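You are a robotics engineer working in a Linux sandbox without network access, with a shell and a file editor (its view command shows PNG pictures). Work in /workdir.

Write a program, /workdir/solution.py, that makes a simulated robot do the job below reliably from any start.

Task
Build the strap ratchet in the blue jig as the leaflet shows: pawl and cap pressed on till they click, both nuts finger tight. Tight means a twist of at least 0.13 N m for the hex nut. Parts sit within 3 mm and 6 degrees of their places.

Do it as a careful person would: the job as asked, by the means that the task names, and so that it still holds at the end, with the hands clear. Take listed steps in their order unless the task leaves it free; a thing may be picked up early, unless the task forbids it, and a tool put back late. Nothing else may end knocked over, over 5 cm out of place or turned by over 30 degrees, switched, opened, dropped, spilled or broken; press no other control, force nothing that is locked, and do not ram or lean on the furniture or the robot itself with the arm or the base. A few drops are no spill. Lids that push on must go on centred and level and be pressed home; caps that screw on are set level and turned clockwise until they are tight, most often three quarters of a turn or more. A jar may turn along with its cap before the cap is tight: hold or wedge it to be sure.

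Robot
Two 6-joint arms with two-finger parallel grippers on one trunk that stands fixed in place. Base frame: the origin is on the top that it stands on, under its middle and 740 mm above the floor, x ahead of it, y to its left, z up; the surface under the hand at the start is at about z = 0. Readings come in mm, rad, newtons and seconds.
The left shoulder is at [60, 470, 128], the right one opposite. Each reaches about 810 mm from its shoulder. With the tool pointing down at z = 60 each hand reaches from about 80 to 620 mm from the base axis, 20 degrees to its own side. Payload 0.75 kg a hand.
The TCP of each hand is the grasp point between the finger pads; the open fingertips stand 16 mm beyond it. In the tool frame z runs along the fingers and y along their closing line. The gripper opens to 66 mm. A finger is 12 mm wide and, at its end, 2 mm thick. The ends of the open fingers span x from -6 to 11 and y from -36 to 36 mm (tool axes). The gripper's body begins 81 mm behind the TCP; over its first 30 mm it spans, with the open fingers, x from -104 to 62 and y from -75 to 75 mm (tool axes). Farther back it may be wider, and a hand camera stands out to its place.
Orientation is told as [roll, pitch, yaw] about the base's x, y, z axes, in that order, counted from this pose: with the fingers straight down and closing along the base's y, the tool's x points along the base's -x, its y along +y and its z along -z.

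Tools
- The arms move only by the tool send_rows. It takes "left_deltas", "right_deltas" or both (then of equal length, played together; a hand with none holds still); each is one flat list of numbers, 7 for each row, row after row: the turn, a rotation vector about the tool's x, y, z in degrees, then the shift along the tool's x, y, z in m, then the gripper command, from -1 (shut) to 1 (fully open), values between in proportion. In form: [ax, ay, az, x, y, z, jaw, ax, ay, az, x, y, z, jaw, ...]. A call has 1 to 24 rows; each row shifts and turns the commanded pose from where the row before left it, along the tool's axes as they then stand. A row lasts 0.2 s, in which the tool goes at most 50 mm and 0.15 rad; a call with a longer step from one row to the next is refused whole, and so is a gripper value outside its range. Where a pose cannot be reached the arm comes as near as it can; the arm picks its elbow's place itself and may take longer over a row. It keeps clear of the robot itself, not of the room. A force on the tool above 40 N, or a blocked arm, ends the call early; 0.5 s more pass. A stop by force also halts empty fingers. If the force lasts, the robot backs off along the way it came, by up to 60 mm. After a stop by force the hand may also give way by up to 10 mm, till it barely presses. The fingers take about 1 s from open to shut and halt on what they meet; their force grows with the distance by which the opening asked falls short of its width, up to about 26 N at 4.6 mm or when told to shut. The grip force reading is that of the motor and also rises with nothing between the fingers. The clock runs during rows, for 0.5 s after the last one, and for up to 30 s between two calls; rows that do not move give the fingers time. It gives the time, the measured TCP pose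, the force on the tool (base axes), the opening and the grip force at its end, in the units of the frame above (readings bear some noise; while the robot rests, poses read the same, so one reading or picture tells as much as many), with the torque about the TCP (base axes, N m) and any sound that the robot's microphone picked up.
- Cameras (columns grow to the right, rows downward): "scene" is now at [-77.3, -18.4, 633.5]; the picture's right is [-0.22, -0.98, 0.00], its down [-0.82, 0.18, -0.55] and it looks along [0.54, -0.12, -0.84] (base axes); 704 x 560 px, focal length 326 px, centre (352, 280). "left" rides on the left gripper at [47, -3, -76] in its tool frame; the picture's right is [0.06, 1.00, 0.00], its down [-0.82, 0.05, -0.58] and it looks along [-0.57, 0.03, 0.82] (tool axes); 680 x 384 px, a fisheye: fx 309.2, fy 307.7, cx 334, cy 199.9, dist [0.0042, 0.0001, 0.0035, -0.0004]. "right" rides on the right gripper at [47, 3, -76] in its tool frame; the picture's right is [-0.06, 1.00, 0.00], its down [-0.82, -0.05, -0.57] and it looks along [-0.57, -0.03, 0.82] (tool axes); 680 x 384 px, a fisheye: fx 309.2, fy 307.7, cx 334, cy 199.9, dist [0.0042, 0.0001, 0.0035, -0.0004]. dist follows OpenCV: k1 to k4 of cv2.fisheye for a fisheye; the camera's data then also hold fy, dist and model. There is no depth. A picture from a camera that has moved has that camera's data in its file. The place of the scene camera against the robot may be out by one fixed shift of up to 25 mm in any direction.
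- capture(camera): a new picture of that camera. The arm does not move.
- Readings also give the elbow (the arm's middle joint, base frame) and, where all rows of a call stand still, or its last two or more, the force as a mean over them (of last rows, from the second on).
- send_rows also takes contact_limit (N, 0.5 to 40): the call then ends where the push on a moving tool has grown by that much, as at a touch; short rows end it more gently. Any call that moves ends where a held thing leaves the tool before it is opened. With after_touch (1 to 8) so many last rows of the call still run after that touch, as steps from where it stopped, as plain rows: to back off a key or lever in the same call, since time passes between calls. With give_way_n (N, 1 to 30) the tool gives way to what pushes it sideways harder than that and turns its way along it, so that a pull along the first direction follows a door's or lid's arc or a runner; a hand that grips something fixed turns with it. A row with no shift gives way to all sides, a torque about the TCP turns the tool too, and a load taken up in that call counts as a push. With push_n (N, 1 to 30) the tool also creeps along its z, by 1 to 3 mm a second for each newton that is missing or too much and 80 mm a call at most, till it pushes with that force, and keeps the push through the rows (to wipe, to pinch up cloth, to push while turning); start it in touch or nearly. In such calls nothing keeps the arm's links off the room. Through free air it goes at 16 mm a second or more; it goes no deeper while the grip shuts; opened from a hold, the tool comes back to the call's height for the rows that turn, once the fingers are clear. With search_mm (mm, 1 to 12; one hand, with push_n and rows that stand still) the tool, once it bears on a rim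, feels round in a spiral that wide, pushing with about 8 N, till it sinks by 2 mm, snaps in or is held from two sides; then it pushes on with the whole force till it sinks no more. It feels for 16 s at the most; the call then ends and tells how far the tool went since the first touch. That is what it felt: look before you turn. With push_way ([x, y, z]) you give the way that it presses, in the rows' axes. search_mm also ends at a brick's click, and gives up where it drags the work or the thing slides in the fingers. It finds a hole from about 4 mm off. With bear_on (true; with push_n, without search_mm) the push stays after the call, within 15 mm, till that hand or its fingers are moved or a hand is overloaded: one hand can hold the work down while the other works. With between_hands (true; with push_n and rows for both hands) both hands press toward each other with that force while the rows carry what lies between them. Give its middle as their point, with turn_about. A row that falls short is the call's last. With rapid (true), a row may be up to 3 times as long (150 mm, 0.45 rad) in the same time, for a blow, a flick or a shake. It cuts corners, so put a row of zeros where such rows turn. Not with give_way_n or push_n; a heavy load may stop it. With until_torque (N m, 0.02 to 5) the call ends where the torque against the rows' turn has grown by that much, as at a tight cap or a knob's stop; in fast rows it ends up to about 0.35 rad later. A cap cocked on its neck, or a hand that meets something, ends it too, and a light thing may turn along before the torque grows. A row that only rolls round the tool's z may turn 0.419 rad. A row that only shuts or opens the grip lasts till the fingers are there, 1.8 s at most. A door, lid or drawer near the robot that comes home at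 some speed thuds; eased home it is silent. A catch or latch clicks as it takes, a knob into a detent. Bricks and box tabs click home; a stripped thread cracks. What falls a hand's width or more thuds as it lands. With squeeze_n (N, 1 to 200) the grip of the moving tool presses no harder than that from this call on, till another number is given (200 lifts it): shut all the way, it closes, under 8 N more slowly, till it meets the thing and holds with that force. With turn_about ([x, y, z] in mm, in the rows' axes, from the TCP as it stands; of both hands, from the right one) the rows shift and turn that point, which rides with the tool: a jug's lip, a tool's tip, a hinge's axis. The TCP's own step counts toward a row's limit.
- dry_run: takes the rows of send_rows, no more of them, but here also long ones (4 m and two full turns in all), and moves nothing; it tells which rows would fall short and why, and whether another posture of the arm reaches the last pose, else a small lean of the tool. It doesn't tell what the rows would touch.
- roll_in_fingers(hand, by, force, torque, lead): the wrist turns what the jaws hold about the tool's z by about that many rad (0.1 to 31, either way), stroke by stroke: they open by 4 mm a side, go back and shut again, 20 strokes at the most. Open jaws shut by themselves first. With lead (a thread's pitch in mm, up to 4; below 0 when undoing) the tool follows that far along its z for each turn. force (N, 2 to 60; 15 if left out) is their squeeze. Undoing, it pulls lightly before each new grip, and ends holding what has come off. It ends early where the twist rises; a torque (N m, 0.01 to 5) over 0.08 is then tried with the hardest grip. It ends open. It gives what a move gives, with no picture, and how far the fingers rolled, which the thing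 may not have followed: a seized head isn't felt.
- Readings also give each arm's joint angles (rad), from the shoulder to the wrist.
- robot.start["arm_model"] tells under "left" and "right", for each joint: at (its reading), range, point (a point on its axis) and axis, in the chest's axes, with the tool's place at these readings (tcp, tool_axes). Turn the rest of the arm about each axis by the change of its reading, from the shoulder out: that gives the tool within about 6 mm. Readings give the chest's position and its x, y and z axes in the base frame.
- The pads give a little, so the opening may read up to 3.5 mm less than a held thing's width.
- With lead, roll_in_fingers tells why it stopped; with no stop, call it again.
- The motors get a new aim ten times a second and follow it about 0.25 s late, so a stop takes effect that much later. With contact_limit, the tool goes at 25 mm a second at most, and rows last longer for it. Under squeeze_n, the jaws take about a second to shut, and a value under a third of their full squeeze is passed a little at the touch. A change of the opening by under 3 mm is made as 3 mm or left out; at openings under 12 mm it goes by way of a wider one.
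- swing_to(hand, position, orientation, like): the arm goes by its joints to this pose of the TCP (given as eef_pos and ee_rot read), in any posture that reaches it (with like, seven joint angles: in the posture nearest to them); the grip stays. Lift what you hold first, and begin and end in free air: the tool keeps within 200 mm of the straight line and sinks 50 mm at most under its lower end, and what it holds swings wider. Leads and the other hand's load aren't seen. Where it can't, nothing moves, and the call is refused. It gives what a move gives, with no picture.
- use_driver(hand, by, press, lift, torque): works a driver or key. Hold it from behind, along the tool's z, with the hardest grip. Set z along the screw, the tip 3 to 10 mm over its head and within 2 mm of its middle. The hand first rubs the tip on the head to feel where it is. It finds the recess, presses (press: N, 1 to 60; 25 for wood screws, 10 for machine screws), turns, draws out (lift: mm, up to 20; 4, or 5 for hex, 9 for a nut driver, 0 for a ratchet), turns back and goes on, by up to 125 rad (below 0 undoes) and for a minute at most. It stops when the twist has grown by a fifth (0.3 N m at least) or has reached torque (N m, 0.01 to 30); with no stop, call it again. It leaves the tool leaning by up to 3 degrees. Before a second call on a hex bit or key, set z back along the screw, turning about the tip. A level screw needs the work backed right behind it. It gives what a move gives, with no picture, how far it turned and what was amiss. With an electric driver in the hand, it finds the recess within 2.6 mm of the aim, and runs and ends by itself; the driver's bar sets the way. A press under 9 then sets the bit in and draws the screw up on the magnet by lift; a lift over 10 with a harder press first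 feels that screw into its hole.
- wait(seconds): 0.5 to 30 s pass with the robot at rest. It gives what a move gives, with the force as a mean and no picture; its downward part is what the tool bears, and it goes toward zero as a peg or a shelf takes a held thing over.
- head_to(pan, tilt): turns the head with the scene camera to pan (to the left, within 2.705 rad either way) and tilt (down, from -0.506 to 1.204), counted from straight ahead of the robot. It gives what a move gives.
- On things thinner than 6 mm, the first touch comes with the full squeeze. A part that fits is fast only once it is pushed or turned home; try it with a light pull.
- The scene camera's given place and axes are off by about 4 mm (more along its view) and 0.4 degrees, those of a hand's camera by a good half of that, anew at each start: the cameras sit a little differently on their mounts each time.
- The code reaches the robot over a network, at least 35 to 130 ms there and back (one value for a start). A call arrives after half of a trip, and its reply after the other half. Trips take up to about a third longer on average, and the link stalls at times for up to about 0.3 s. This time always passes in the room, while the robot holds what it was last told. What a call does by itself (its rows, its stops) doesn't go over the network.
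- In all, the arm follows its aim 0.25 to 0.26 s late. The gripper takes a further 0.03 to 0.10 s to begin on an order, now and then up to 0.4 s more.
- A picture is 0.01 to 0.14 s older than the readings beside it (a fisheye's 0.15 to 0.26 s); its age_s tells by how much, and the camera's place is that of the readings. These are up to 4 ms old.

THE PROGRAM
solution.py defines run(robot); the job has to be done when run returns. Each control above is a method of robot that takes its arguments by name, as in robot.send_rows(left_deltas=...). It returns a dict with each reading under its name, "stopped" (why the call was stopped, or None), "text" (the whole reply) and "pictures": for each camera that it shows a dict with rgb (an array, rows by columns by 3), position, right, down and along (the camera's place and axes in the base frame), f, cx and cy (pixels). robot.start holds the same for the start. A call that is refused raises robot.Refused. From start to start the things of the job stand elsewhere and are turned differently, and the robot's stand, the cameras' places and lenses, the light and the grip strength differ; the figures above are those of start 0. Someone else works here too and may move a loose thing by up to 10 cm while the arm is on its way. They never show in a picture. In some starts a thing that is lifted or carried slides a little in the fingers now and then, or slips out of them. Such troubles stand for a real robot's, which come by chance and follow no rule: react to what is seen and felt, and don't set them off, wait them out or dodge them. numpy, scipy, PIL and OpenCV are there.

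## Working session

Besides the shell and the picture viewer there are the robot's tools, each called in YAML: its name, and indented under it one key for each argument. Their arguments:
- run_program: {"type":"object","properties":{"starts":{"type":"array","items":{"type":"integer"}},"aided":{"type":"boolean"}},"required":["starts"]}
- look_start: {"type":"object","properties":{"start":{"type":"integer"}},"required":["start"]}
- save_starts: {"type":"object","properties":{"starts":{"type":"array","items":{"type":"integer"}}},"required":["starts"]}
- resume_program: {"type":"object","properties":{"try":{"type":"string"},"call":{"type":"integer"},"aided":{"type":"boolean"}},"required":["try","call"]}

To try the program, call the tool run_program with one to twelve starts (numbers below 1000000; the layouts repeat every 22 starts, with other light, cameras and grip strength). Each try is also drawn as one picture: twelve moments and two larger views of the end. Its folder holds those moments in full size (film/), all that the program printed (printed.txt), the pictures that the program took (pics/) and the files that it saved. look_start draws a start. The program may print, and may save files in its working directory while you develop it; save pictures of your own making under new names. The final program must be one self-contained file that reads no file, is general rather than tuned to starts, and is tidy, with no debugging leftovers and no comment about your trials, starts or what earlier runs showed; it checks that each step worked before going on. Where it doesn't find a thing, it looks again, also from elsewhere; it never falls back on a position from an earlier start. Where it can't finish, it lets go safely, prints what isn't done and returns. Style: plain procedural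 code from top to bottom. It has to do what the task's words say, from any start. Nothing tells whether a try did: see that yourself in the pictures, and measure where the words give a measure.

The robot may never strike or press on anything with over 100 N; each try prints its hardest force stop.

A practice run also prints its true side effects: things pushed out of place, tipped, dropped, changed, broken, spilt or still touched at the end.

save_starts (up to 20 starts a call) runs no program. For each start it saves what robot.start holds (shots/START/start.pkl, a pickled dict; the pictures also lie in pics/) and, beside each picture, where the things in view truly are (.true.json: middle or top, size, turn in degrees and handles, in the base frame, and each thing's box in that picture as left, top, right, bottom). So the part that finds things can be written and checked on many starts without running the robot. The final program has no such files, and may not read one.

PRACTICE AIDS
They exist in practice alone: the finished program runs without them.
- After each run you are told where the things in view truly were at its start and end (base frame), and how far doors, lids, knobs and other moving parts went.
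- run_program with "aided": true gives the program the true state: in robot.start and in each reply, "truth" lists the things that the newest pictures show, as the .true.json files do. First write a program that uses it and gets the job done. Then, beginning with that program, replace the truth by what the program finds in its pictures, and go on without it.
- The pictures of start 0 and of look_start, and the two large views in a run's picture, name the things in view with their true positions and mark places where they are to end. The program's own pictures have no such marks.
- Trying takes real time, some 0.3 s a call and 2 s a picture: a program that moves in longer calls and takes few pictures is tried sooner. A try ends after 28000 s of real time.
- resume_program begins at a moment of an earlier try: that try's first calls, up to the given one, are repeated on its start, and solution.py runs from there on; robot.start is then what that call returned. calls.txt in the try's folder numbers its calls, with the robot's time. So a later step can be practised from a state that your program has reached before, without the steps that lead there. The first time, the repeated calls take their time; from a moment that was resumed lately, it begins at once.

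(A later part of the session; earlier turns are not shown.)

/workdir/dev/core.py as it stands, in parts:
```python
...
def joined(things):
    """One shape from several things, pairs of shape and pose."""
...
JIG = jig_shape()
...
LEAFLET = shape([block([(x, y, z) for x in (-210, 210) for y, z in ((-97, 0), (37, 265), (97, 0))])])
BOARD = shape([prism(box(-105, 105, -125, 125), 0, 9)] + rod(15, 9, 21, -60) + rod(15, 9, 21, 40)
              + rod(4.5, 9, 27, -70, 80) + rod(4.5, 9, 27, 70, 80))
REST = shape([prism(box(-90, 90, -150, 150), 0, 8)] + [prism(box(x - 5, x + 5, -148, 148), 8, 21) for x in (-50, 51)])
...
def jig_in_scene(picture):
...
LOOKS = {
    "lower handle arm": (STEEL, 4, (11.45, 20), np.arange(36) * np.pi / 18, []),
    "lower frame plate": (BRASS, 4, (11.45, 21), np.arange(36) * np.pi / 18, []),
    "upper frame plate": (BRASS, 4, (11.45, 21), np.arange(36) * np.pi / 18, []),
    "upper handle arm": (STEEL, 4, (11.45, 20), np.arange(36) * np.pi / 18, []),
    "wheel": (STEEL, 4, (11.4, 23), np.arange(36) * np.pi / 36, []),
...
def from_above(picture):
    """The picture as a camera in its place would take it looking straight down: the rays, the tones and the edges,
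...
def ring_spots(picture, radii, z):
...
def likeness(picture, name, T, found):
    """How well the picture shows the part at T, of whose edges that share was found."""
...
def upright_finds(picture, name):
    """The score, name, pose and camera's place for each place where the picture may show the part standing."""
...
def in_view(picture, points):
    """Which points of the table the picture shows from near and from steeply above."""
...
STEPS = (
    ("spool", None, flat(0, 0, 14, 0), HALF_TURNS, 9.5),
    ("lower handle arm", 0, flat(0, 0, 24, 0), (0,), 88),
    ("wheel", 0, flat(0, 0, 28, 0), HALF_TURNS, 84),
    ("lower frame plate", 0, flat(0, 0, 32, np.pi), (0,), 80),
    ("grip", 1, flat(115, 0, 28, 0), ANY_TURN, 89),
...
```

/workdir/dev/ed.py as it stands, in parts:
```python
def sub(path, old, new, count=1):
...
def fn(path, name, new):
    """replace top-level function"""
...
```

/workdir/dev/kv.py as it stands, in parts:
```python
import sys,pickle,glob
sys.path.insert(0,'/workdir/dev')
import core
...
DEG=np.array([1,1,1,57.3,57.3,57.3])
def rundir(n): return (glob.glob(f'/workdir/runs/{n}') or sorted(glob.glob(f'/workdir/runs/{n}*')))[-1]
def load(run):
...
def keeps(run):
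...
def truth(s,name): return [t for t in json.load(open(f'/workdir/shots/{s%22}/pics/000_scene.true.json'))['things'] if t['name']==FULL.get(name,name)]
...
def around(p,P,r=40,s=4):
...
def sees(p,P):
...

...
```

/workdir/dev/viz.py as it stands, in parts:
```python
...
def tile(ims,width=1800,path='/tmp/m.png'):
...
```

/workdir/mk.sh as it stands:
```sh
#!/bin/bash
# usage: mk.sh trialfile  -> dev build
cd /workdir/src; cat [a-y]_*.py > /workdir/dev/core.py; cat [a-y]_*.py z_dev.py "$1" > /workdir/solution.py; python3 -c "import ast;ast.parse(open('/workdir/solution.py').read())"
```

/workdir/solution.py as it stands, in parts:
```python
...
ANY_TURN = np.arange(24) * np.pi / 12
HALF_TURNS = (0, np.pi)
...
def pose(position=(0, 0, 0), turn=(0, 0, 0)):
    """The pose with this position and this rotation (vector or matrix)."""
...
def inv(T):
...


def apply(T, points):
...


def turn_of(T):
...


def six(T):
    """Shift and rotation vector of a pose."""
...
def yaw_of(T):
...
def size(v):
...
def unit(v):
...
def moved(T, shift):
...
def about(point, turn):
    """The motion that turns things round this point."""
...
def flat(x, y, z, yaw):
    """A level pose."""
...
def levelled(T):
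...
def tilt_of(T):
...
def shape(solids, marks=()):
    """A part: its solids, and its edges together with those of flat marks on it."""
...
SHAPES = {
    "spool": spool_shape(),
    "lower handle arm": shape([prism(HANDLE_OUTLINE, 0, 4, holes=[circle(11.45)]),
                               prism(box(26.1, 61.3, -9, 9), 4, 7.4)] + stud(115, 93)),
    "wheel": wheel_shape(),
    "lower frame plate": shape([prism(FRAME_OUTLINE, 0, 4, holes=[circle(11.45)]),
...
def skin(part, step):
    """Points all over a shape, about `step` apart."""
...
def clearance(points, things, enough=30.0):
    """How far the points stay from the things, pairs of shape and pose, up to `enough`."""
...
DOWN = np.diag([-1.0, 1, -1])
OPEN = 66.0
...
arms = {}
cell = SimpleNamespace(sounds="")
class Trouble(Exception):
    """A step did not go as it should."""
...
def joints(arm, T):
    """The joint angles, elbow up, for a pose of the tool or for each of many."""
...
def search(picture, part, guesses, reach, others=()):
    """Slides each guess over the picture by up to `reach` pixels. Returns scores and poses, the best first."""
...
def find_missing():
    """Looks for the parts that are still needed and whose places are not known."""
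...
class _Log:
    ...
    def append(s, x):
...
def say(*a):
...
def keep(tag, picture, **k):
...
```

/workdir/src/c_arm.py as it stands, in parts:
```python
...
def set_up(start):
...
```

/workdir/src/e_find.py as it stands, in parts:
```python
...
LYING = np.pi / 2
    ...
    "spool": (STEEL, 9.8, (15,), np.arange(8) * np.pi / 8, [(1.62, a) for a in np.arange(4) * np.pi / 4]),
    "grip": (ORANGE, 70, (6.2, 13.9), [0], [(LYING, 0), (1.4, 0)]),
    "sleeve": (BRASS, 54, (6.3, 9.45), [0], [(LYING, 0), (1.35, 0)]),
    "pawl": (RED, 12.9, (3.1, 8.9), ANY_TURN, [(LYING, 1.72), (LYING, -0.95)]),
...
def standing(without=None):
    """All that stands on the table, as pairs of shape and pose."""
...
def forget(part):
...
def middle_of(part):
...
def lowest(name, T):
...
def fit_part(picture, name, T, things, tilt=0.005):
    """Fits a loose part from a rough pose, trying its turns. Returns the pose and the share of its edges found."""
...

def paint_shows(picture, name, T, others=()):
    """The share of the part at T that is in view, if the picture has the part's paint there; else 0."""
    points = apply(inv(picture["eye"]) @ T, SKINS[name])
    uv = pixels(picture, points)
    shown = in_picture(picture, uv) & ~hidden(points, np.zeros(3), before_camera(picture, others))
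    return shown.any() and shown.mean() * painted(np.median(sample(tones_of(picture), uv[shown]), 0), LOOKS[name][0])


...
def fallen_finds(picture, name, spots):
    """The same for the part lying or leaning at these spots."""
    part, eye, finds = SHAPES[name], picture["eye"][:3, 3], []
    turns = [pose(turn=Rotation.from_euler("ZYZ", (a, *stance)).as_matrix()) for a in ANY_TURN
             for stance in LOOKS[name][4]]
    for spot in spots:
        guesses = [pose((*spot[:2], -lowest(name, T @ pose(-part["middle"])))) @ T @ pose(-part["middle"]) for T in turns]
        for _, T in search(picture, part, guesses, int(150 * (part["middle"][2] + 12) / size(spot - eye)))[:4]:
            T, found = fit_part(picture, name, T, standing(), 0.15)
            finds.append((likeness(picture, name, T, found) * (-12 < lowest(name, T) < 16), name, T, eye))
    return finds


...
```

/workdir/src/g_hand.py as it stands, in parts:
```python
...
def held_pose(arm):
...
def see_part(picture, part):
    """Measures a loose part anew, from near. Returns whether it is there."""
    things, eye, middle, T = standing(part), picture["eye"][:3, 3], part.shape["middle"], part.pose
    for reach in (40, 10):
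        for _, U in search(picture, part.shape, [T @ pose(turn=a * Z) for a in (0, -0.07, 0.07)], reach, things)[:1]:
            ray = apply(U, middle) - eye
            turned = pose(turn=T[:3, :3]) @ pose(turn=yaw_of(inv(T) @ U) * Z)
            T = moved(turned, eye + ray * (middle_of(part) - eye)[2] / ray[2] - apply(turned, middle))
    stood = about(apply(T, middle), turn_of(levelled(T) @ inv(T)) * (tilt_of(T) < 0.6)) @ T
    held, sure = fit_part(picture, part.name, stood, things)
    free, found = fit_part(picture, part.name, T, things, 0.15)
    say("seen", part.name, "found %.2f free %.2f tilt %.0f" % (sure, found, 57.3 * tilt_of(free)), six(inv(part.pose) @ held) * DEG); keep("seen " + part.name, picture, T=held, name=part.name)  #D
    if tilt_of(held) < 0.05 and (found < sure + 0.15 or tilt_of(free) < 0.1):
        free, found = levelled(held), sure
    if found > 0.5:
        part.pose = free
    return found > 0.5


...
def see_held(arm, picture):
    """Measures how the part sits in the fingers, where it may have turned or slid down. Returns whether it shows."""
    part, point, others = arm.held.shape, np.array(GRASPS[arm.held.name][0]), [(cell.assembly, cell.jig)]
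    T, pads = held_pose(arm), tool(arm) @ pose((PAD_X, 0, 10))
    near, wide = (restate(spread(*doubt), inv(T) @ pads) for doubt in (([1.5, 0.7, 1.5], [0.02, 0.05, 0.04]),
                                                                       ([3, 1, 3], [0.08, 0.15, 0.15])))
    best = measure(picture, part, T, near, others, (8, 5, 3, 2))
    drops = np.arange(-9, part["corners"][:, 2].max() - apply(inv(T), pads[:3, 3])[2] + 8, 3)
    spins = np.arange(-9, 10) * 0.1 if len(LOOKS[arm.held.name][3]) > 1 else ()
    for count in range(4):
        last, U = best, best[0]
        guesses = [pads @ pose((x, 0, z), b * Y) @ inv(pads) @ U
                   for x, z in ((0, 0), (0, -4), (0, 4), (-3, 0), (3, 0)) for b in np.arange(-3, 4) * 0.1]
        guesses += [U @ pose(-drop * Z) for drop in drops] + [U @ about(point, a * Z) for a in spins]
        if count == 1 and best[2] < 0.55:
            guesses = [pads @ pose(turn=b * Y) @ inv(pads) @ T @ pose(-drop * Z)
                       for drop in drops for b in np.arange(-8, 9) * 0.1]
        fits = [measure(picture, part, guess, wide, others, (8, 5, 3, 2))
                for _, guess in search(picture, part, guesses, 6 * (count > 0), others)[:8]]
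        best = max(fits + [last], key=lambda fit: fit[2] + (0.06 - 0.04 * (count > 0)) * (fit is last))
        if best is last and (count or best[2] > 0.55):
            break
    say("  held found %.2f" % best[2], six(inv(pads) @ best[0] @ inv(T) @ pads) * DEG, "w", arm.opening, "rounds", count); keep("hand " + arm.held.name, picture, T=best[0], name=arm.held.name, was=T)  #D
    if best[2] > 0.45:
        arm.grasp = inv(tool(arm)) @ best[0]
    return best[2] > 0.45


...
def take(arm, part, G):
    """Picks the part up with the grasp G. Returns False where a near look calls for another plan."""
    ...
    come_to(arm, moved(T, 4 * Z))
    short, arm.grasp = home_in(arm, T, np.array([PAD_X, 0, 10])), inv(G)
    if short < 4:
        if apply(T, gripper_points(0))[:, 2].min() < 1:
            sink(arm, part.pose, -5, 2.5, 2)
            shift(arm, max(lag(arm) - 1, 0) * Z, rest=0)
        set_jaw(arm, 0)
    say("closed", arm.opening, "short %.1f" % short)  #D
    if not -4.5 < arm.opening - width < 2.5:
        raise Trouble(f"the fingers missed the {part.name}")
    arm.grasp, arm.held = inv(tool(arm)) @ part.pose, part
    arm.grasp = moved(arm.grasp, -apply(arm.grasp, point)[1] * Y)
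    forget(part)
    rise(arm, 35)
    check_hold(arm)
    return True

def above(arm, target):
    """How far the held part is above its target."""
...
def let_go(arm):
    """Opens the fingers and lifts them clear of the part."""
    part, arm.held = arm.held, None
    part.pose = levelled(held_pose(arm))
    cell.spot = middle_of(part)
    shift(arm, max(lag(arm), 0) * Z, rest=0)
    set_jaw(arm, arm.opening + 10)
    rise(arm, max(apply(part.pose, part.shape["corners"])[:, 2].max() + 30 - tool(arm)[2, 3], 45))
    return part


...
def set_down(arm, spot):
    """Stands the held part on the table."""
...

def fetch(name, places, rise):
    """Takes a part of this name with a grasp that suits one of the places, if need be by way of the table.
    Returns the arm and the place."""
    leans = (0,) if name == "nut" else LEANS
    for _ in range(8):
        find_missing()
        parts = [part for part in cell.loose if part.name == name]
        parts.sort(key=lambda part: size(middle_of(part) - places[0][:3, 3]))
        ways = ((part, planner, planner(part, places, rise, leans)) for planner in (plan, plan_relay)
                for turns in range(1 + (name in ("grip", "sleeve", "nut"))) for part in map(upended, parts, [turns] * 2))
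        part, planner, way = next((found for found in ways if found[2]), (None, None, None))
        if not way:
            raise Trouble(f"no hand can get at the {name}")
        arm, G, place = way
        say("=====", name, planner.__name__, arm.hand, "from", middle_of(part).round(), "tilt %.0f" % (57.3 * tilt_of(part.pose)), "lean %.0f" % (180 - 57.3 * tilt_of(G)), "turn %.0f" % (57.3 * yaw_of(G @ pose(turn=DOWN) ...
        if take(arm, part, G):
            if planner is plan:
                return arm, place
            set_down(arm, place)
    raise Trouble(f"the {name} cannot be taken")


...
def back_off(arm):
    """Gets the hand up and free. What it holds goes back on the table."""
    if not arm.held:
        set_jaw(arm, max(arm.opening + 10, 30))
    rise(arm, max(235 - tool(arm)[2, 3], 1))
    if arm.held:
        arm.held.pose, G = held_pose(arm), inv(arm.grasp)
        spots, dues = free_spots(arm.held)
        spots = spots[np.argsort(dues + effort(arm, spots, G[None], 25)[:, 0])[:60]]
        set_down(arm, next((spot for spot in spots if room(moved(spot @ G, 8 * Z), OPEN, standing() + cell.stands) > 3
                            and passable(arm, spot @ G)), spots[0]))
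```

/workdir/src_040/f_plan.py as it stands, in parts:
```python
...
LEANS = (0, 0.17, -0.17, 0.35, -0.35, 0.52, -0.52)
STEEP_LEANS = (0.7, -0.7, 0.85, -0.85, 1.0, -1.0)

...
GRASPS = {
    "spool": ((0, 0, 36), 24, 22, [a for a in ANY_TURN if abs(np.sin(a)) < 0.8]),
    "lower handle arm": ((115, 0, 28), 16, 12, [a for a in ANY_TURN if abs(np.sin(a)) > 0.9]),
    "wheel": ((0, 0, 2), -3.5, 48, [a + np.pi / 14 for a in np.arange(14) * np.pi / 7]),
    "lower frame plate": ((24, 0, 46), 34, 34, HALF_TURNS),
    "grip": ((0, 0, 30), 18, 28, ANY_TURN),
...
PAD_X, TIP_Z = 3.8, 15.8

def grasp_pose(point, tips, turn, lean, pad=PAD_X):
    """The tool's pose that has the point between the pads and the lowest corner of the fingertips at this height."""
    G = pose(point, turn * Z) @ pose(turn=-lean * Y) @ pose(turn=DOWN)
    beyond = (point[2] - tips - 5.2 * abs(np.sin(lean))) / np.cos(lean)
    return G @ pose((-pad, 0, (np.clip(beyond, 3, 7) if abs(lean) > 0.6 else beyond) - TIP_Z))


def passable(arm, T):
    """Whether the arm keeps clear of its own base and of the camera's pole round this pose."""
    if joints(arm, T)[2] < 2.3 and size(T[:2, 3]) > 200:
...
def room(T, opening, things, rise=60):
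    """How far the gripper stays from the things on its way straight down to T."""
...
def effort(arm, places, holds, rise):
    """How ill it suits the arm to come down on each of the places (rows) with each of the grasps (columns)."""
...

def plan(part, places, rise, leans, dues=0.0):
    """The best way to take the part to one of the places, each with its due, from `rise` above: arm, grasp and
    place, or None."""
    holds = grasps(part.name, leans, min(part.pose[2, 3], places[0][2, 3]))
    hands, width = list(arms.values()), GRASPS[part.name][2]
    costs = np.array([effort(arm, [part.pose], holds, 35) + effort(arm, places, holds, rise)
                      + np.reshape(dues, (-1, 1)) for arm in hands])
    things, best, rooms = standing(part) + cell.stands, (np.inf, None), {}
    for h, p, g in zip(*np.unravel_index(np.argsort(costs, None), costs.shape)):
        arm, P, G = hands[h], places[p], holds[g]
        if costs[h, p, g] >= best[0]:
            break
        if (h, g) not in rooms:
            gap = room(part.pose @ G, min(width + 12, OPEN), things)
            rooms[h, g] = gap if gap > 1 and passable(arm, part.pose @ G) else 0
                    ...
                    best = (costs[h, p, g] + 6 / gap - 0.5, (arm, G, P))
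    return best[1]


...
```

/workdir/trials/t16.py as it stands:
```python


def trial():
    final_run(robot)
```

View /tmp/m.png

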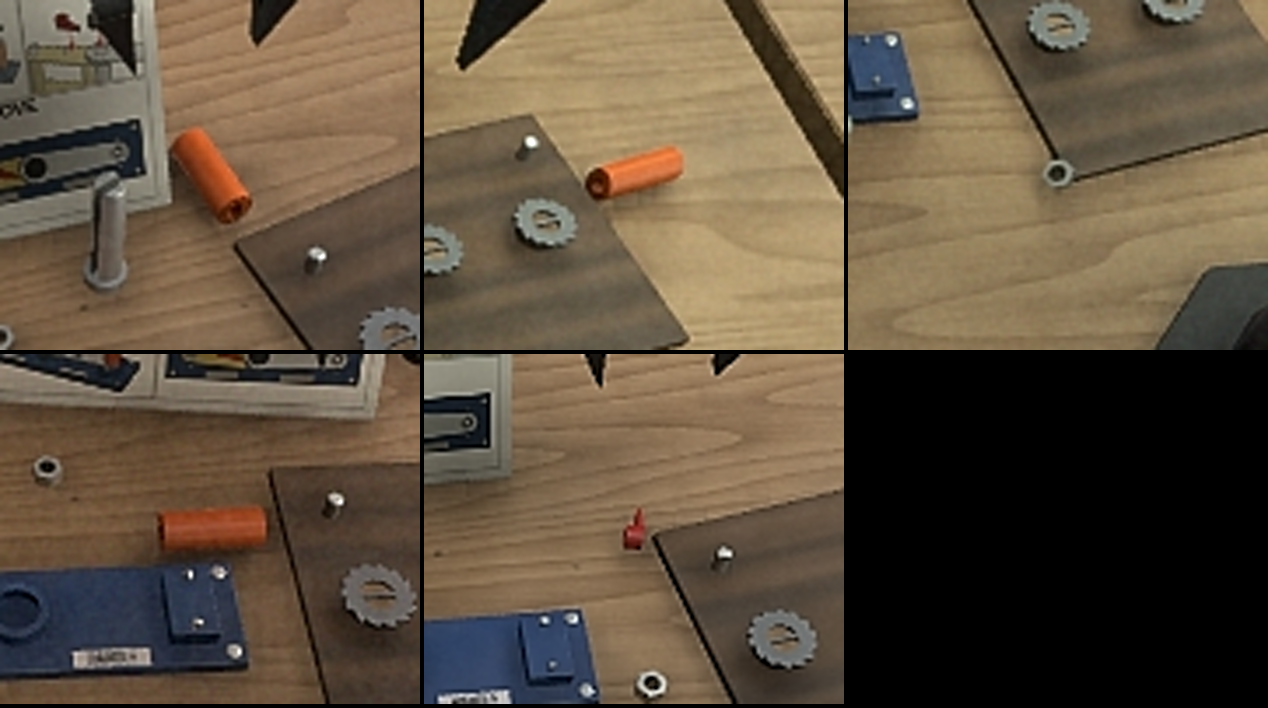

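```bash
cd /workdir && python3 - <<'EOF'
import sys; sys.path.insert(0,'/workdir/dev')
from ed import *
# finding
sub('e_find.py','[(LYING, 0), (1.4, 0)]','[(LYING, 0)]')
sub('e_find.py','[(LYING, 0), (1.35, 0)]','[(LYING, 0)]')
sub('e_find.py','''def paint_shows(''','''def at_rest(name, T):
    """The pose T, righted or laid flat where it is nearly so."""
    tilt = tilt_of(T)
    rest = 0 if tilt < 0.6 else tilt if tilt < 1.2 else LYING + 0.05 * (name == "spool")
    return about(apply(T, SHAPES[name]["middle"]), (rest - tilt) * unit(np.cross(Z, T[:3, 2]))) @ T


def fit_resting(picture, name, T, things):
    """Fits a loose part that stands or lies flat, or leans where that fits much better."""
    held, sure = fit_part(picture, name, at_rest(name, T), things)
    free, found = fit_part(picture, name, T, things, 0.15)
    leans = found > sure + 0.15 and size(turn_of(free @ inv(held))[:2]) > 0.1
    return (free, found) if leans else (at_rest(name, held), sure)


def paint_shows(''')
sub('e_find.py','''fit_part(picture, name, T, standing(), 0.15)''','''fit_resting(picture, name, T, standing())''')
sub('g_hand.py','''    stood = about(apply(T, middle), turn_of(levelled(T) @ inv(T)) * (tilt_of(T) < 0.6)) @ T
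    held, sure = fit_part(picture, part.name, stood, things)
    free, found = fit_part(picture, part.name, T, things, 0.15)
''','''    T, found = fit_resting(picture, part.name, T, things)
''')
s=open('/workdir/src/g_hand.py').read()
i=s.index('    say("seen", part.name'); j=s.index('    return found > 0.5')
s=s[:i]+'''    say("seen", part.name, "found %.2f tilt %.0f" % (found, 57.3 * tilt_of(T)), six(inv(part.pose) @ T) * DEG); keep("seen " + part.name, picture, T=T, name=part.name)  #D
    if found > 0.5:
        part.pose = T
'''+s[j:]
open('/workdir/src/g_hand.py','w').write(s)
sub('g_hand.py','''        for _, U in search(picture, part.shape, [T @ pose(turn=a * Z) for a in (0, -0.07, 0.07)], reach, things)[:1]:
            ray = apply(U, middle) - eye
            turned = pose(turn=T[:3, :3]) @ pose(turn=yaw_of(inv(T) @ U) * Z)
''','''        guesses = [about(apply(T, middle), a * Z) @ T for a in (0, -0.07, 0.07)]
        for _, U in search(picture, part.shape, guesses, reach, things)[:1]:
            ray, turned = apply(U, middle) - eye, flat(0, 0, 0, yaw_of(U @ inv(T))) @ T
''')
sub('g_hand.py','part.pose = levelled(held_pose(arm))','part.pose = at_rest(part.name, held_pose(arm))')
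sub('g_hand.py','arm.opening - width < 2.5','arm.opening - width < 3.5')
# planning
sub('f_plan.py','''STEEP_LEANS = (0.7, -0.7, 0.85, -0.85, 1.0, -1.0)''','''STEEP_LEANS = tuple(side * lean for lean in (0.7, 0.85, 1.0, 1.3, 1.57, 1.85) for side in (1, -1))''')
fn('f_plan.py','grasp_pose','''
def grasp_pose(point, tips, turn, lean, pad=PAD_X):
    """The tool's pose that has the point between the pads and the lowest corner of the fingertips at this height, or
    no lower where the tool leans far."""
    corner = 5.2 * abs(np.sin(lean))
    beyond = (point[2] - tips - corner) / np.cos(lean) if abs(lean) < 0.6 else 6
    height = max(point[2], tips + corner + beyond * np.cos(lean))
    return flat(*point[:2], height, turn) @ pose(turn=-lean * Y) @ pose(turn=DOWN) @ pose((-pad, 0, beyond - TIP_Z))
''')
fn('f_plan.py','grasps','''
def grasps(name, leans, T):
    """The tool's poses on a part that is taken or set down at the height and with the tilt of T."""
    point, tips, _, turns = GRASPS[name]
    if tips < 0 and T[2, 3] < 15:
        tips = -0.5
    if tilt_of(T) > 1.2:
        turns = np.arctan2(T[2, 1], T[2, 0]) + HALF_TURNS
    pad = 0 if name == "nut" and tilt_of(T) < 0.3 else PAD_X
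    return np.array([grasp_pose(point, tips, turn, lean, pad) for turn, lean in product(turns, leans)])
''')
sub('f_plan.py','''def plan(part, places, rise, leans, dues=0.0):
    """The best way to take the part to one of the places, each with its due, from `rise` above: arm, grasp and
    place, or None."""
    holds = grasps(part.name, leans, min(part.pose[2, 3], places[0][2, 3]))
''','''def plan(part, holds, places, dues, rise):
    """The best way to take the part with one of the grasps to one of the places, each with its due, from `rise` above.
    Returns its cost, and the arm, the grasp and the place."""
''')
sub('f_plan.py','''    return best[1]
''','''    return best
''')
fn('f_plan.py','free_spots','''
def free_spots(part, stance):
    """The poses in which the part, tilted as in `stance`, rests clear of everything on the table, each with a due for
    being near something or far away."""
    middle = apply(stance, part.shape["middle"])
    stance = moved(stance, -np.r_[middle[:2], lowest(part.name, stance)])
    things, outline, spots, dues = standing(part) + cell.stands, skin(part.shape, 12), [], []
    for x, y in product(range(125, 520, 35), range(-420, 421, 35)):
        for yaw in ANY_TURN[::2] if clearance(np.array([(x, y, 5)]), things) > 20 else ():
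            gap = clearance(apply(flat(x, y, 0, yaw) @ stance, outline), things, 60)
            if gap > 18:
                spots.append(flat(x, y, 0, yaw) @ stance)
                far = size(((x, y, 0) - middle_of(part))[:2])
                dues.append(40 / gap + far / 500 + 2 * (far < 25))
    return np.array(spots), np.array(dues)
''')
fn('f_plan.py','plan_relay','''
def relay_spots(part, stance, holds, places, dues, rise):
    """The free spots that best suit going on with one of the grasps to one of the places, and their dues."""
    spots, own = free_spots(part, stance)
    costs = np.array([(effort(arm, places, holds, rise) + dues[:, None]).min(0) + effort(arm, spots, holds, 35)
                      for arm in arms.values()]).min(0)
    own += costs.min(1)
    some, things = np.argsort(own)[:500], standing(part) + cell.stands
    for k in some if tilt_of(stance) > 1.2 else ():
        own[k] += 5 * (room(spots[k] @ holds[costs[k].argmin()], OPEN, things) < 8)
    return spots[some], own[some]


def plans(part, places, rise):
    """The best ways to take the part to one of the places: straight there, else to stand on the table first, else to
    lie better on it before that."""
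    name, tilt, dues = part.name, tilt_of(part.pose), np.zeros(len(places))
    leans = (0,) if name == "nut" else LEANS
    yield plan(part, grasps(name, leans, part.pose), places, dues, rise)
    spots, dues = relay_spots(part, np.eye(4), grasps(name, leans, np.eye(4)), places, dues, rise)
    holds = grasps(name, LEANS + STEEP_LEANS * int(tilt > 0.3), pose(turn=part.pose[:3, :3]))
    yield plan(part, holds, spots, dues, 25)
    if tilt > 1.2:
        yield plan(part, holds, *relay_spots(part, at_rest(name, part.pose), holds, spots, dues, 25), 25)
''')
fn('g_hand.py','fetch','''
def fetch(name, places, rise):
    """Takes a part of this name with a grasp that suits one of the places, if need be by way of the table.
    Returns the arm and the place."""
    for _ in range(9):
        find_missing()
        part, stops, (arm, G, place) = choose(name, places, rise)
        say("=====", name, "stops", stops, arm.hand, "from", middle_of(part).round(), "tilt %.0f" % (57.3 * tilt_of(part.pose)), "lean %.0f" % (180 - 57.3 * tilt_of(G)), "turn %.0f" % (57.3 * yaw_of(G @ pose(turn=DOWN))), "to", place[:3, 3].round(), joints(arm, place @ G))  #D
        if take(arm, part, G):
            if not stops:
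                return arm, place
            set_down(arm, place)
    raise Trouble(f"the {name} cannot be taken")
''')
fn('g_hand.py','upended','')
open('/workdir/src/f_plan.py','a').write('''

def choose(name, places, rise):
    """The part of this name that gets to one of the places best, the stops that it needs on the table, and the way.
    Where a part lies and both its ends are alike, either may count as its top."""
    options = []
    for part in (part for part in cell.loose if part.name == name):
        either_end = name in ("grip", "sleeve", "nut") and tilt_of(part.pose) > 1.2
        for T in [part.pose] + [part.pose @ about(part.shape["middle"], np.pi * X)] * int(either_end):
            part.pose = T
            for stops, (cost, way) in enumerate(plans(part, places, rise)):
                options.append((cost + 3 * stops + size(T[:3, 3] - places[0][:3, 3]) / 500, T, part, stops, way))
                if way and (cost < 6 or not stops):
                    break
    _, T, part, stops, way = min(options, key=lambda option: option[0])
    part.pose = T
    if not way:
        forget(part)
        raise Trouble(f"no hand can get at the {name}")
    return part, stops, way
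''')
sub('g_hand.py','spots, dues = free_spots(arm.held)','spots, dues = free_spots(arm.held, pose() if tilt_of(arm.held.pose) < 1.2 else at_rest(arm.held.name, arm.held.pose))')
EOF
./mk.sh /workdir/trials/t16.py; python3 dev/names.py solution.py
cat > dev/pl3.py <<'EOF'
"""offline plans for all layouts (or given), from truth"""
import sys; sys.path.insert(0,'/workdir/dev')
from kv import *
import time
d=pickle.load(open(rundir('040_start0')+'/ck_survey.pkl','rb')); arms.update(d['arms']); cell.__dict__.update(d['cell'].__dict__)
core.passable=lambda a,T: joints(a,T)[2]<2.38
print(json.load(open('/workdir/shots/0/pics/000_scene.true.json'))['things'][:3]); print([(p.name,p.pose[:3,3].round(),round(57.3*yaw_of(p.pose))) for p in cell.loose])
EOF
cat dev/plan1.py
```

```text
unused ['_os', 'restore']
from kv import *
import time as tm, core, pickle
core.say=print; core.passable=lambda a,T: joints(a,T)[2]<2.35
def tpose(t,name):
    return flat(*t["centre"], np.radians(t["yaw"]) + np.pi * ("frame" in name) + np.pi / 6 * (name == "nut")) @ pose(-SHAPES[name]['middle'])
for s in range(int(sys.argv[1]),22,2):
    st=pickle.load(open(f'/workdir/shots/{s}/start.pkl','rb')); set_up(st)
    P=survey('036_start0') if 0 else None
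    T=json.load(open(f'/workdir/shots/{s}/pics/000_scene.true.json'))['things']
    lf=truth(s,'leaflet')
    if lf: cell.furniture.append((LEAFLET,flat(*lf[0]['centre'][:2],0,np.radians(lf[0]['yaw']))))
    cell.jig=jig_in_scene(prepare(st['pictures']['scene']))
    if cell.jig is None: print(s,'nojig'); continue
    cell.stands=[(S,flat(*truth(s,n)[0]['centre'][:2],0,np.radians(truth(s,n)[0]['yaw']))) for S,n in((BOARD,'board'),(REST,'rest'))]
    cell.loose=[SimpleNamespace(name=n,shape=SHAPES[n],pose=tpose(t,n),tilt=t['tilt']) for n in LOOKS for t in truth(s,n)]
    for p in cell.loose:
        if p.pose[2,3]<5 or p.tilt>5: p.pose[2,3]=0
    out=[];t0=tm.time()
    for name,mate,place,turns,entry in STEPS:
        places=[cell.jig@place@pose(turn=a*Z) for a in turns]; leans=(0,) if name=='nut' else LEANS
        parts=[p for p in cell.loose if p.name==name]; r='none'
        for pl in (plan,plan_relay):
            w=next(((p,w) for p in parts for w in [pl(p,places,entry+22,leans)] if w),None)
            if w:
                p,(arm,G,P)=w; r=arm.hand[0]+'%d'%round(180-57.3*tilt_of(G))
                if pl is plan_relay:
                    p.pose=P; w=plan(p,places,entry+22,leans); r+='>'+(w[0].hand[0]+'%d'%round(180-57.3*tilt_of(w[1])) if w else 'FAIL')
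                forget(p); break
        else: r='FAIL' if parts else '?'
        out.append(name[:2]+name[6:7]+':'+r); cell.built.append((SHAPES[name],place)); cell.assembly=joined([(JIG,np.eye(4))]+cell.built)
    print(s,cell.jig[:2,3].round(),' '.join(out),'%.0fs'%(tm.time()-t0),flush=True)
```

```bash
cd /workdir && python3 - <<'EOF'
import sys; sys.path.insert(0,'/workdir/dev')
from ed import *
sub('f_plan.py','''    pad = 0 if name == "nut" and tilt_of(T) < 0.3 else PAD_X
    return np.array([grasp_pose(point, tips, turn, lean, pad) for turn, lean in product(turns, leans)])
''','''    return np.array([grasp_pose(point, tips, turn, lean, 0 if name == "nut" and not lean else PAD_X)
                     for turn, lean in product(turns, leans)])
''')
EOF
./mk.sh /workdir/trials/t16.py
cat > dev/plan1.py <<'EOF'
from kv import *
import time as tm, core, pickle
core.say=print; core.passable=lambda a,T: joints(a,T)[2]<2.35; core.aim_anew=lambda a:None
def tpose(t,name,flip=1):
    T=flat(*t["centre"], np.radians(t["yaw"]) + np.pi * ("frame" in name) + np.pi / 6 * (name == "nut"))
    if t['tilt']>5:
        T=flat(*t["centre"], np.radians(t["yaw"]))@pose(turn=flip*np.radians(t['tilt'])*X)
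        if name=='pawl': T=T@pose(turn=0.15*Z)
        if name=='nut': T=flat(*t['centre'],np.radians(150))@pose(turn=0.72*Y)@pose(turn=0.2*Z)
    T=T @ pose(-SHAPES[name]['middle'])
    return moved(T,-lowest(name,T)*Z) if T[2,3]<5 or t['tilt']>5 else T
def layout(s):
    st=pickle.load(open(f'/workdir/shots/{s}/start.pkl','rb')); set_up(st)
    lf=truth(s,'leaflet')
    if lf: cell.furniture.append((LEAFLET,flat(*lf[0]['centre'][:2],0,np.radians(lf[0]['yaw']))))
    cell.jig=jig_in_scene(st['pictures']['scene'])
    cell.stands=[(S,flat(*truth(s,n)[0]['centre'][:2],0,np.radians(truth(s,n)[0]['yaw']))) for S,n in((BOARD,'board'),(REST,'rest'))]
    cell.loose=[SimpleNamespace(name=n,shape=SHAPES[n],pose=tpose(t,n)) for n in LOOKS for t in truth(s,n)]
if __name__=='__main__':
  for s in map(int,sys.argv[1:]):
    layout(s)
    if cell.jig is None: print(s,'nojig'); continue
    out=[];t0=tm.time()
    for name,mate,place,turns,entry in STEPS:
        places=[cell.jig@place@pose(turn=a*Z) for a in turns]; r=''
        for k in range(5):
            try: p,stops,(arm,G,P)=choose(name,places,entry+22)
            except Exception as e: r+='FAIL '+str(e)[:20]; break
            r+=arm.hand[0]+'%d'%round(180-57.3*tilt_of(G))
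            if not stops: forget(p); break
            p.pose=P; r+='>'
        out.append(name[:2]+name[6:7]+':'+r); cell.built.append((SHAPES[name],place)); cell.assembly=joined([(JIG,np.eye(4))]+cell.built)
    print(s,' '.join(out),'%.0fs'%(tm.time()-t0),flush=True)
EOF
cd dev; (python3 plan1.py 0 8 2 4 6 12 14 16 18 20 21 &  python3 plan1.py 10 15 1 3 5 7 9 11 13 17 19; wait)
```

```text
0 sp:r0 loh:l0>r0 wh:r0 lof:l20 gr:r57>r0 sl:r10 upf:l10 wh:r0 uph:r30 ca:r0 pa:r0 nu:r0 nu:r0 8s
8 sp:r0 loh:l0>r0 wh:r0 lof:l30 gr:r49>r0 sl:r20 upf:l30 wh:r0 uph:l0>r0 ca:r0 pa:r10 nu:r0 nu:r30>r0 10s
10 sp:r0 loh:l0>r0 wh:r0 lof:l20 gr:r106>r57>r0 sl:r30 upf:l10 wh:r0 uph:l0>r0 ca:r10 pa:r20 nu:r0 nu:r0>l0 20s
2 sp:r30 loh:l30 wh:r20 lof:l0 gr:r20 sl:l0 upf:l0 wh:r30 uph:l0 ca:r30 pa:r30 nu:r0 nu:r0>l0 3s
4 sp:r20 loh:l0>r0 wh:r10 lof:l20 gr:r0 sl:r30 upf:l10 wh:r20 uph:l0>r10 ca:r20 pa:r30 nu:r0 nu:r0>l0 5s
15 sp:r10 loh:l0>r10 wh:r0 lof:l10 gr:r0 sl:r30 upf:l10 wh:r0 uph:l0>r0 ca:r0 pa:r49>r20 nu:r0 nu:r0>l0 9s
6 sp:l20 loh:l0>r0 wh:r10 lof:l20 gr:r10 sl:l0 upf:l10 wh:r20 uph:l0>r10 ca:r20 pa:l10 nu:r0 nu:r10>l0 4s
1 sp:l0 loh:l20 wh:r20 lof:l0 gr:r10 sl:l30 upf:l0 wh:r30 uph:l20 ca:r30 pa:l10 nu:r0 nu:l0 1s
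12 sp:l10 loh:l30 wh:r20 lof:l0 gr:r0 sl:l30 upf:l0 wh:r20 uph:l10 ca:l20 pa:r30 nu:r0 nu:r10>l0 2s
14 sp:l0 loh:l20 wh:l30 lof:l0 gr:r20 sl:l0 upf:l0 wh:r30 uph:l0 ca:r30 pa:l10 nu:r0 nu:l0 3s
3 sp:l0 loh:l20 wh:r0>l0 lof:l0 gr:r20 sl:l30 upf:l0 wh:r30 uph:l30>l10 ca:l10 pa:l0 nu:r0 nu:l0 6s
16 sp:r10 loh:l0>r0 wh:r0 lof:l20 gr:r0 sl:r30 upf:l10 wh:r0 uph:r30 ca:r0 pa:r10 nu:r0 nu:l0 4s
5 sp:l0 loh:l20 wh:r0>l0 lof:l0 gr:r20 sl:l0 upf:l0 wh:r30 uph:l0 ca:l30 pa:l20 nu:l0 nu:r30>l0 7s
18 sp:r0 loh:l0>r0 wh:r0 lof:l30 gr:r0 sl:r20 upf:l20 wh:r0 uph:l0>r0 ca:r0 pa:r10 nu:r0 nu:r10>l0 7s
7 sp:r30 loh:l20 wh:l30 lof:l0 gr:r20 sl:r0>l0 upf:l0 wh:r30 uph:l20 ca:l0 pa:l10 nu:r0 nu:r10>l0 6s
20 sp:r20 loh:l0>r0 wh:r20 lof:l10 gr:r20 sl:l10 upf:l0 wh:r20 uph:l10 ca:l20 pa:r20>l0 nu:r0 nu:r20>l0 4s
9 sp:r10 loh:l0>r0 wh:r10 lof:l10 gr:r20 sl:r30 upf:l0 wh:r10 uph:l20 ca:r20 pa:l10 nu:r0 nu:l0 3s
21 sp:l20 loh:l20 wh:r0>l0 lof:l0 gr:r30 sl:l10 upf:l0 wh:r30 uph:l10 ca:r30 pa:r0>l0 nu:r0 nu:r30>l0 5s
11 sp:r30 loh:l0>r0 wh:r10 lof:l20 gr:r20 sl:r30 upf:l10 wh:r20 uph:l0>r10 ca:r20 pa:r30 nu:r0 nu:r0>l0 5s
13 sp:l0 loh:l30 wh:r20 lof:l0 gr:r0 sl:FAIL min() iterable argum upf:l0 wh:r20 uph:l10 ca:r30 pa:l10 nu:r0 nu:l20>l0 2s
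17 sp:r20 loh:l0>r0 wh:r10 lof:l20 gr:r30 sl:l0 upf:l10 wh:r20 uph:l0>r10 ca:r20 pa:r20 nu:r0 nu:l30>l0 5s
19 sp:r30 loh:l20 wh:l20 lof:l0 gr:r20 sl:l0 upf:l0 wh:r30 uph:l20 ca:l0 pa:l20 nu:r0 nu:l0 3s
```

```bash
cd /workdir && grep -h "sweep\|hint\|TROUBLE\|seen\|=====" runs/040_start7/log.txt | cut -c1-260 | head -20; cat dev/det5.py; for s in 0 5 6 11; do grep -h "sweep\|hint" runs/040_start$s/log.txt | sed 's/np.float64//g' | cut -c1-330 | head -5; done
```

```text
[113 332s] sweep 29 unseen 162 missing ['spool'] [('lower h', np.float64(1.05)), ('lower f', np.float64(0.85)), ('upper f', np.float64(0.92)), ('upper h', np.float64(0.97)), ('wheel', np.float64(1.0)), ('wheel', np.float64(0.9)), ('grip', np.float64(0.98)), ('
[116 370s] hint spool 0.89 [506.78  65.71  35.89] near [(np.float64(0.0), 91), (np.float64(0.64), 92), (np.float64(0.72), 89), (np.float64(0.72), 96)]
[116 370s] TROUBLE no hand can get at the spool
[120 382s] TROUBLE no hand can get at the spool
[124 390s] TROUBLE no hand can get at the spool
[128 398s] TROUBLE no hand can get at the spool
[132 407s] TROUBLE no hand can get at the spool
[136 416s] TROUBLE no hand can get at the spool
[140 424s] TROUBLE no hand can get at the spool
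[144 433s] TROUBLE no hand can get at the spool
[148 441s] TROUBLE no hand can get at the spool
[152 450s] TROUBLE no hand can get at the spool
from kv import *
import time as tm, core
core.say=print
ALL=list(LOOKS)+['wheel','nut']
def tpose(t,name):
    return flat(*t["centre"], np.radians(t["yaw"]) + np.pi * ("frame" in name) + np.pi / 6 * (name == "nut")) @ pose(-SHAPES[name]['middle'])
ims=[]
for s in map(int,sys.argv[1:]):
    P=survey(f'036_start{s}'); cell.furniture[1]=(LEAFLET,moved(cell.furniture[1][1],(cell.jig-cell.jig_guess)[:3,3]*[1,1,0])); t0=tm.time()
    cell.furniture+=[(ARM_BASE, pose(arm.shoulder * [1, 1, 0])) for arm in arms.values()]; cell.stands=[]; cell.assembly=JIG
    finds=[];missing=ALL
    for p in P:
        for n in set(missing): finds+=candidates(p,n,True)
        parts,missing=sort_out(finds,ALL)
        if not missing: break
    print('start',s,'missing',missing,'%.0fs'%(tm.time()-t0))
    cell.loose=parts; finds=[]
    if missing:
        for p in P:
            for n in set(missing): finds+=candidates(p,n,False)
        for f in sorted(finds,key=lambda f:-f[0])[:12]: print('    ',f[1],'%.2f'%f[0],apply(f[2],SHAPES[f[1]]['middle']),'tilt %.0f'%(57.3*tilt_of(f[2])))
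        parts,missing=sort_out(finds,missing); cell.loose+=parts
        for q in parts:
            f=[f for f in finds if f[2] is q.pose][0]; p=[p for p in P if size(p['eye'][:3,3]-f[3])<1][0]; ims.append(ov(p,[(q.shape,q.pose)],6))
    print('start',s,'missing',missing,'%.0fs'%(tm.time()-t0))
    for q in cell.loose:
        m=apply(q.pose,q.shape['middle']); t=min(truth(s,q.name),key=lambda t:size(m-t['centre']))
        print('  ',q.name,'%.2f'%q.score,(m-t['centre']).round(),'tilt %.0f/%d'%(57.3*tilt_of(q.pose),t['tilt']),'yaw %.0f'%(57.3*wrap(yaw_of(q.pose)-yaw_of(tpose(t,q.name)))))
    find_stands(P)
    for (S,T),n in zip(cell.stands,('board','rest')): t=truth(s,n)[0]; print('  ',n,T[:2,3]-t['centre'][:2],57.3*yaw_of(T)-t['yaw'])
if ims: viz.tile(ims,path='/tmp/m%s.png'%sys.argv[1])
[109 328s] sweep 29 unseen 225 missing ['grip', 'upper handle arm'] [('lower h', (1.01)), ('lower f', (0.8)), ('upper f', (0.9)), ('wheel', (0.95)), ('wheel', (0.92)), ('spool', (0.85)), ('sleeve', (0.8)), ('pawl', (0.99)), ('cap', (0.96)), ('nut', (0.88)), ('nut', (0.87))]
[112 342s] hint grip 1.00 [ 440.65 -259.87    6.66] near [((0.95), 97), ((0.95), 84), ((0.95), 83), ((0.96), 96)]
[116 355s] sweep 1 unseen 835 missing [] [('upper h', (0.95))]
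[91 251s] sweep 21 unseen 272 missing [] [('lower h', (1.01)), ('lower f', (0.83)), ('upper f', (0.94)), ('upper h', (0.98)), ('wheel', (0.97)), ('wheel', (0.93)), ('spool', (0.95)), ('grip', (0.97)), ('sleeve', (0.95)), ('pawl', (0.98)), ('cap', (0.97)), ('nut', (0.96)), ('nut', (0.91))]
[568 1133s] sweep 2 unseen 2 missing ['nut'] []
[570 1140s] hint nut 0.95 [319.04  27.09  11.55] near [((0.89), 85), ((0.92), 94), ((0.95), 85), ((0.9), 95), (0.0, 0)]
[1051 2237s] sweep 2 unseen 2 missing ['nut'] []
[1053 2242s] hint nut 0.72 [ 454.12 -277.56    5.23] near [((0.31), 88), ((0.31), 93), ((0.28), 89), ((0.31), 91), ((0.2), 0), ((0.31), 0)]
[99 309s] sweep 24 unseen 201 missing [] [('lower h', (0.93)), ('lower f', (0.97)), ('upper f', (0.9)), ('upper h', (0.96)), ('wheel', (0.95)), ('wheel', (0.94)), ('spool', (0.92)), ('grip', (1.0)), ('sleeve', (0.96)), ('pawl', (0.94)), ('cap', (0.92)), ('nut', (0.94)), ('nut', (0.92))]
[121 372s] sweep 31 unseen 147 missing ['upper frame plate'] [('lower h', (0.8)), ('lower f', (0.95)), ('upper h', (0.97)), ('wheel', (1.0)), ('wheel', (0.95)), ('spool', (0.93)), ('grip', (0.99)), ('sleeve', (0.99)), ('pawl', (0.91)), ('cap', (0.9)), ('nut', (0.86)), ('nut', (0.8))]
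[132 404s] sweep 5 unseen 497 missing [] [('upper f', (0.96))]
```

```bash
cd /workdir && cat > dev/det6.py <<'EOF'
"""det6.py RUN name... : per scan picture, how the true part scores"""
from kv import *
import re
def tpose(t,name):
    return flat(*t["centre"], np.radians(t["yaw"]) + np.pi * ("frame" in name) + np.pi / 6 * (name == "nut")) @ pose(-SHAPES[name]['middle'])
def scans(run):
    d=pickle.load(open(rundir(run)+'/ck_survey.pkl','rb')); arms.update(d['arms']); cell.__dict__.update(d['cell'].__dict__)
    return [p for p in keeps(run) if p['tag']=='scan' and p['n']<=d['n']]
if __name__=='__main__':
  ims=[]
  for job in sys.argv[1:]:
    run,name=job.split(':'); s=int(re.search(r'start(\d+)',run).group(1)); P=scans(run); cell.loose=[]
    for t in truth(s,name):
        T=tpose(t,name); print(job,t['centre'])
        for p in P:
            if sees(p,t['centre']):
                (_, height, radii, turns, _)=LOOKS[name]; floor=14 if height==4 else 4
                spots=ring_spots(p,radii,floor+height); d=size((spots-T[:3,3])[:,:2]).min() if len(spots) else 999
                f=[f for f in upright_finds(p,name) if size((f[2]-T)[:3,3])<25]
                U,found=fit_part(p,name,T,standing())
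                print('  ',p['n'],'inview',in_view(p,np.array([T[:3,3]*[1,1,0]]))[0],'dist %.0f'%size(p['eye'][:3,3]-T[:3,3]),'spot %.0f'%d,[round(x[0],2) for x in f],'direct %.2f like %.2f paint %.2f'%(found,likeness(p,name,U,found),paint_shows(p,name,U)))
                ims.append(around(p,np.array(t['centre']),60,2))
  viz.tile(ims,1500)
EOF
cd dev; python3 det6.py "040_start7:spool" "040_start0:upper handle arm" "040_start11:upper frame plate" | sed 's/np.float64//g'
```

```text
040_start7:spool [379.0, -348.0, 49.0]
   69 inview True dist 353 spot 999 [] direct 0.89 like 0.89 paint 1.00
   77 inview True dist 404 spot 270 [] direct 0.90 like 0.90 paint 1.00
   106 inview False dist 490 spot 279 [] direct 0.87 like 0.87 paint 1.00
040_start0:upper handle arm [92.0, 213.0, 23.0]
   68 inview True dist 321 spot 6 [(0.99)] direct 0.99 like 0.99 paint 1.00
   77 inview False dist 804 spot 999 [] direct 0.87 like 0.85 paint 0.88
   79 inview False dist 707 spot 999 [] direct 0.86 like 0.86 paint 1.00
   116 inview True dist 396 spot 5 [(0.95)] direct 0.95 like 0.95 paint 1.00
040_start11:upper frame plate [273.0, 258.0, 28.0]
   90 inview True dist 380 spot 7 [(0.77)] direct 0.77 like 0.77 paint 0.98
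   104 inview False dist 546 spot 999 [] direct 0.79 like 0.79 paint 1.00
   112 inview False dist 646 spot 999 [] direct 0.78 like 0.78 paint 1.00
   132 inview True dist 359 spot 5 [(0.96)] direct 0.96 like 0.96 paint 1.00
```

View /tmp/m.png

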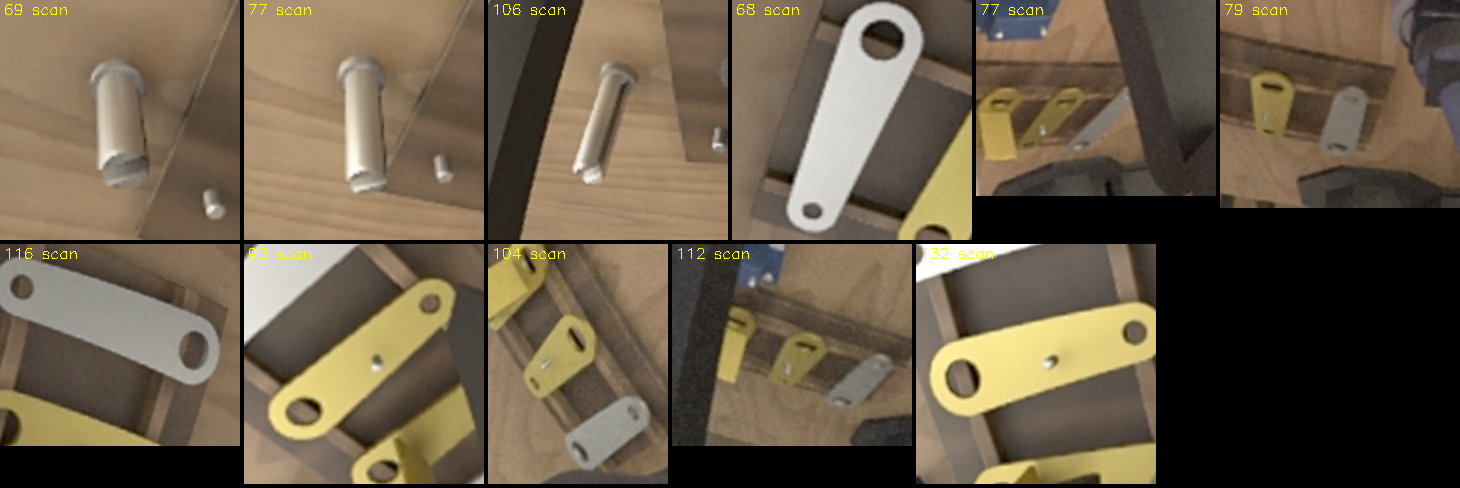

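```bash
cd /workdir/dev && cat > t_ring.py <<'EOF'
from det6 import *
import glob
def score_at(p,radii,z,P):
    radii = np.array(radii) * 300 / (p["eye"][2, 3] - z)
    x, y = np.meshgrid(*[np.arange(-int(radii.max()) - 3, int(radii.max()) + 4)] * 2)
    band = sum(np.exp(-((np.hypot(x, y) - r) / 1.2) ** 2) / r for r in radii)
    kernels = np.array([x * x - y * y, 2 * x * y]) * band / band.sum() / (x * x + y * y + 1e-6)
    rays,_,E=from_above(p)
    S=sum(cv2.filter2D(e, -1, k) for e, k in zip(E, kernels))
    pts=p['eye'][:3,3]+rays*(p['eye'][2,3]-z); m=size(pts[...,:2]-P[:2])<12
    if not m.any(): return (0,0)
    pk=(S==cv2.dilate(S,np.ones((21,21))))
    return round(float(S[m].max()),2), int((S[pk]>S[m].max()).sum())
for run in ['040_start7','040_start0','040_start5','040_start6','040_start11','039_start1','039_start12','039_start17','037_start2']:
    s=int(re.search(r'start(\d+)',run).group(1)); t=truth(s,'spool')[0]; c=np.array(t['centre'])
    for p in scans(run):
        if in_view(p,np.array([c*[1,1,0]]))[0]: print(run,p['n'],score_at(p,(15,),13,c),score_at(p,(10.5,),96,c),score_at(p,(15,),4,c))
K=keeps('040_start5')+keeps('040_start7')
viz.tile([ov(p,[(SHAPES[p['name']],p['T'])],3,None,50) for p in K if p['tag']=='hint']+[raw(p,s=1) for p in K if p['tag']=='hint'],1500)
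EOF
python3 t_ring.py
```

```text
040_start7 69 (0.36, 1) (0.29, 7) (0.36, 2)
040_start7 77 (0.29, 8) (0.37, 1) (0.3, 4)
040_start0 77 (0.47, 2) (0.3, 17) (0.45, 4)
040_start5 72 (0.54, 1) (0.48, 1) (0.48, 1)
040_start11 104 (0.57, 0) (0.52, 1) (0.53, 0)
040_start11 112 (0.46, 1) (0.38, 4) (0.39, 3)
039_start1 68 (0.52, 0) (0.37, 5) (0.49, 0)
037_start2 63 (0.57, 1) (0.59, 1) (0.53, 2)
037_start2 88 (0.53, 3) (0.62, 2) (0.52, 4)
```

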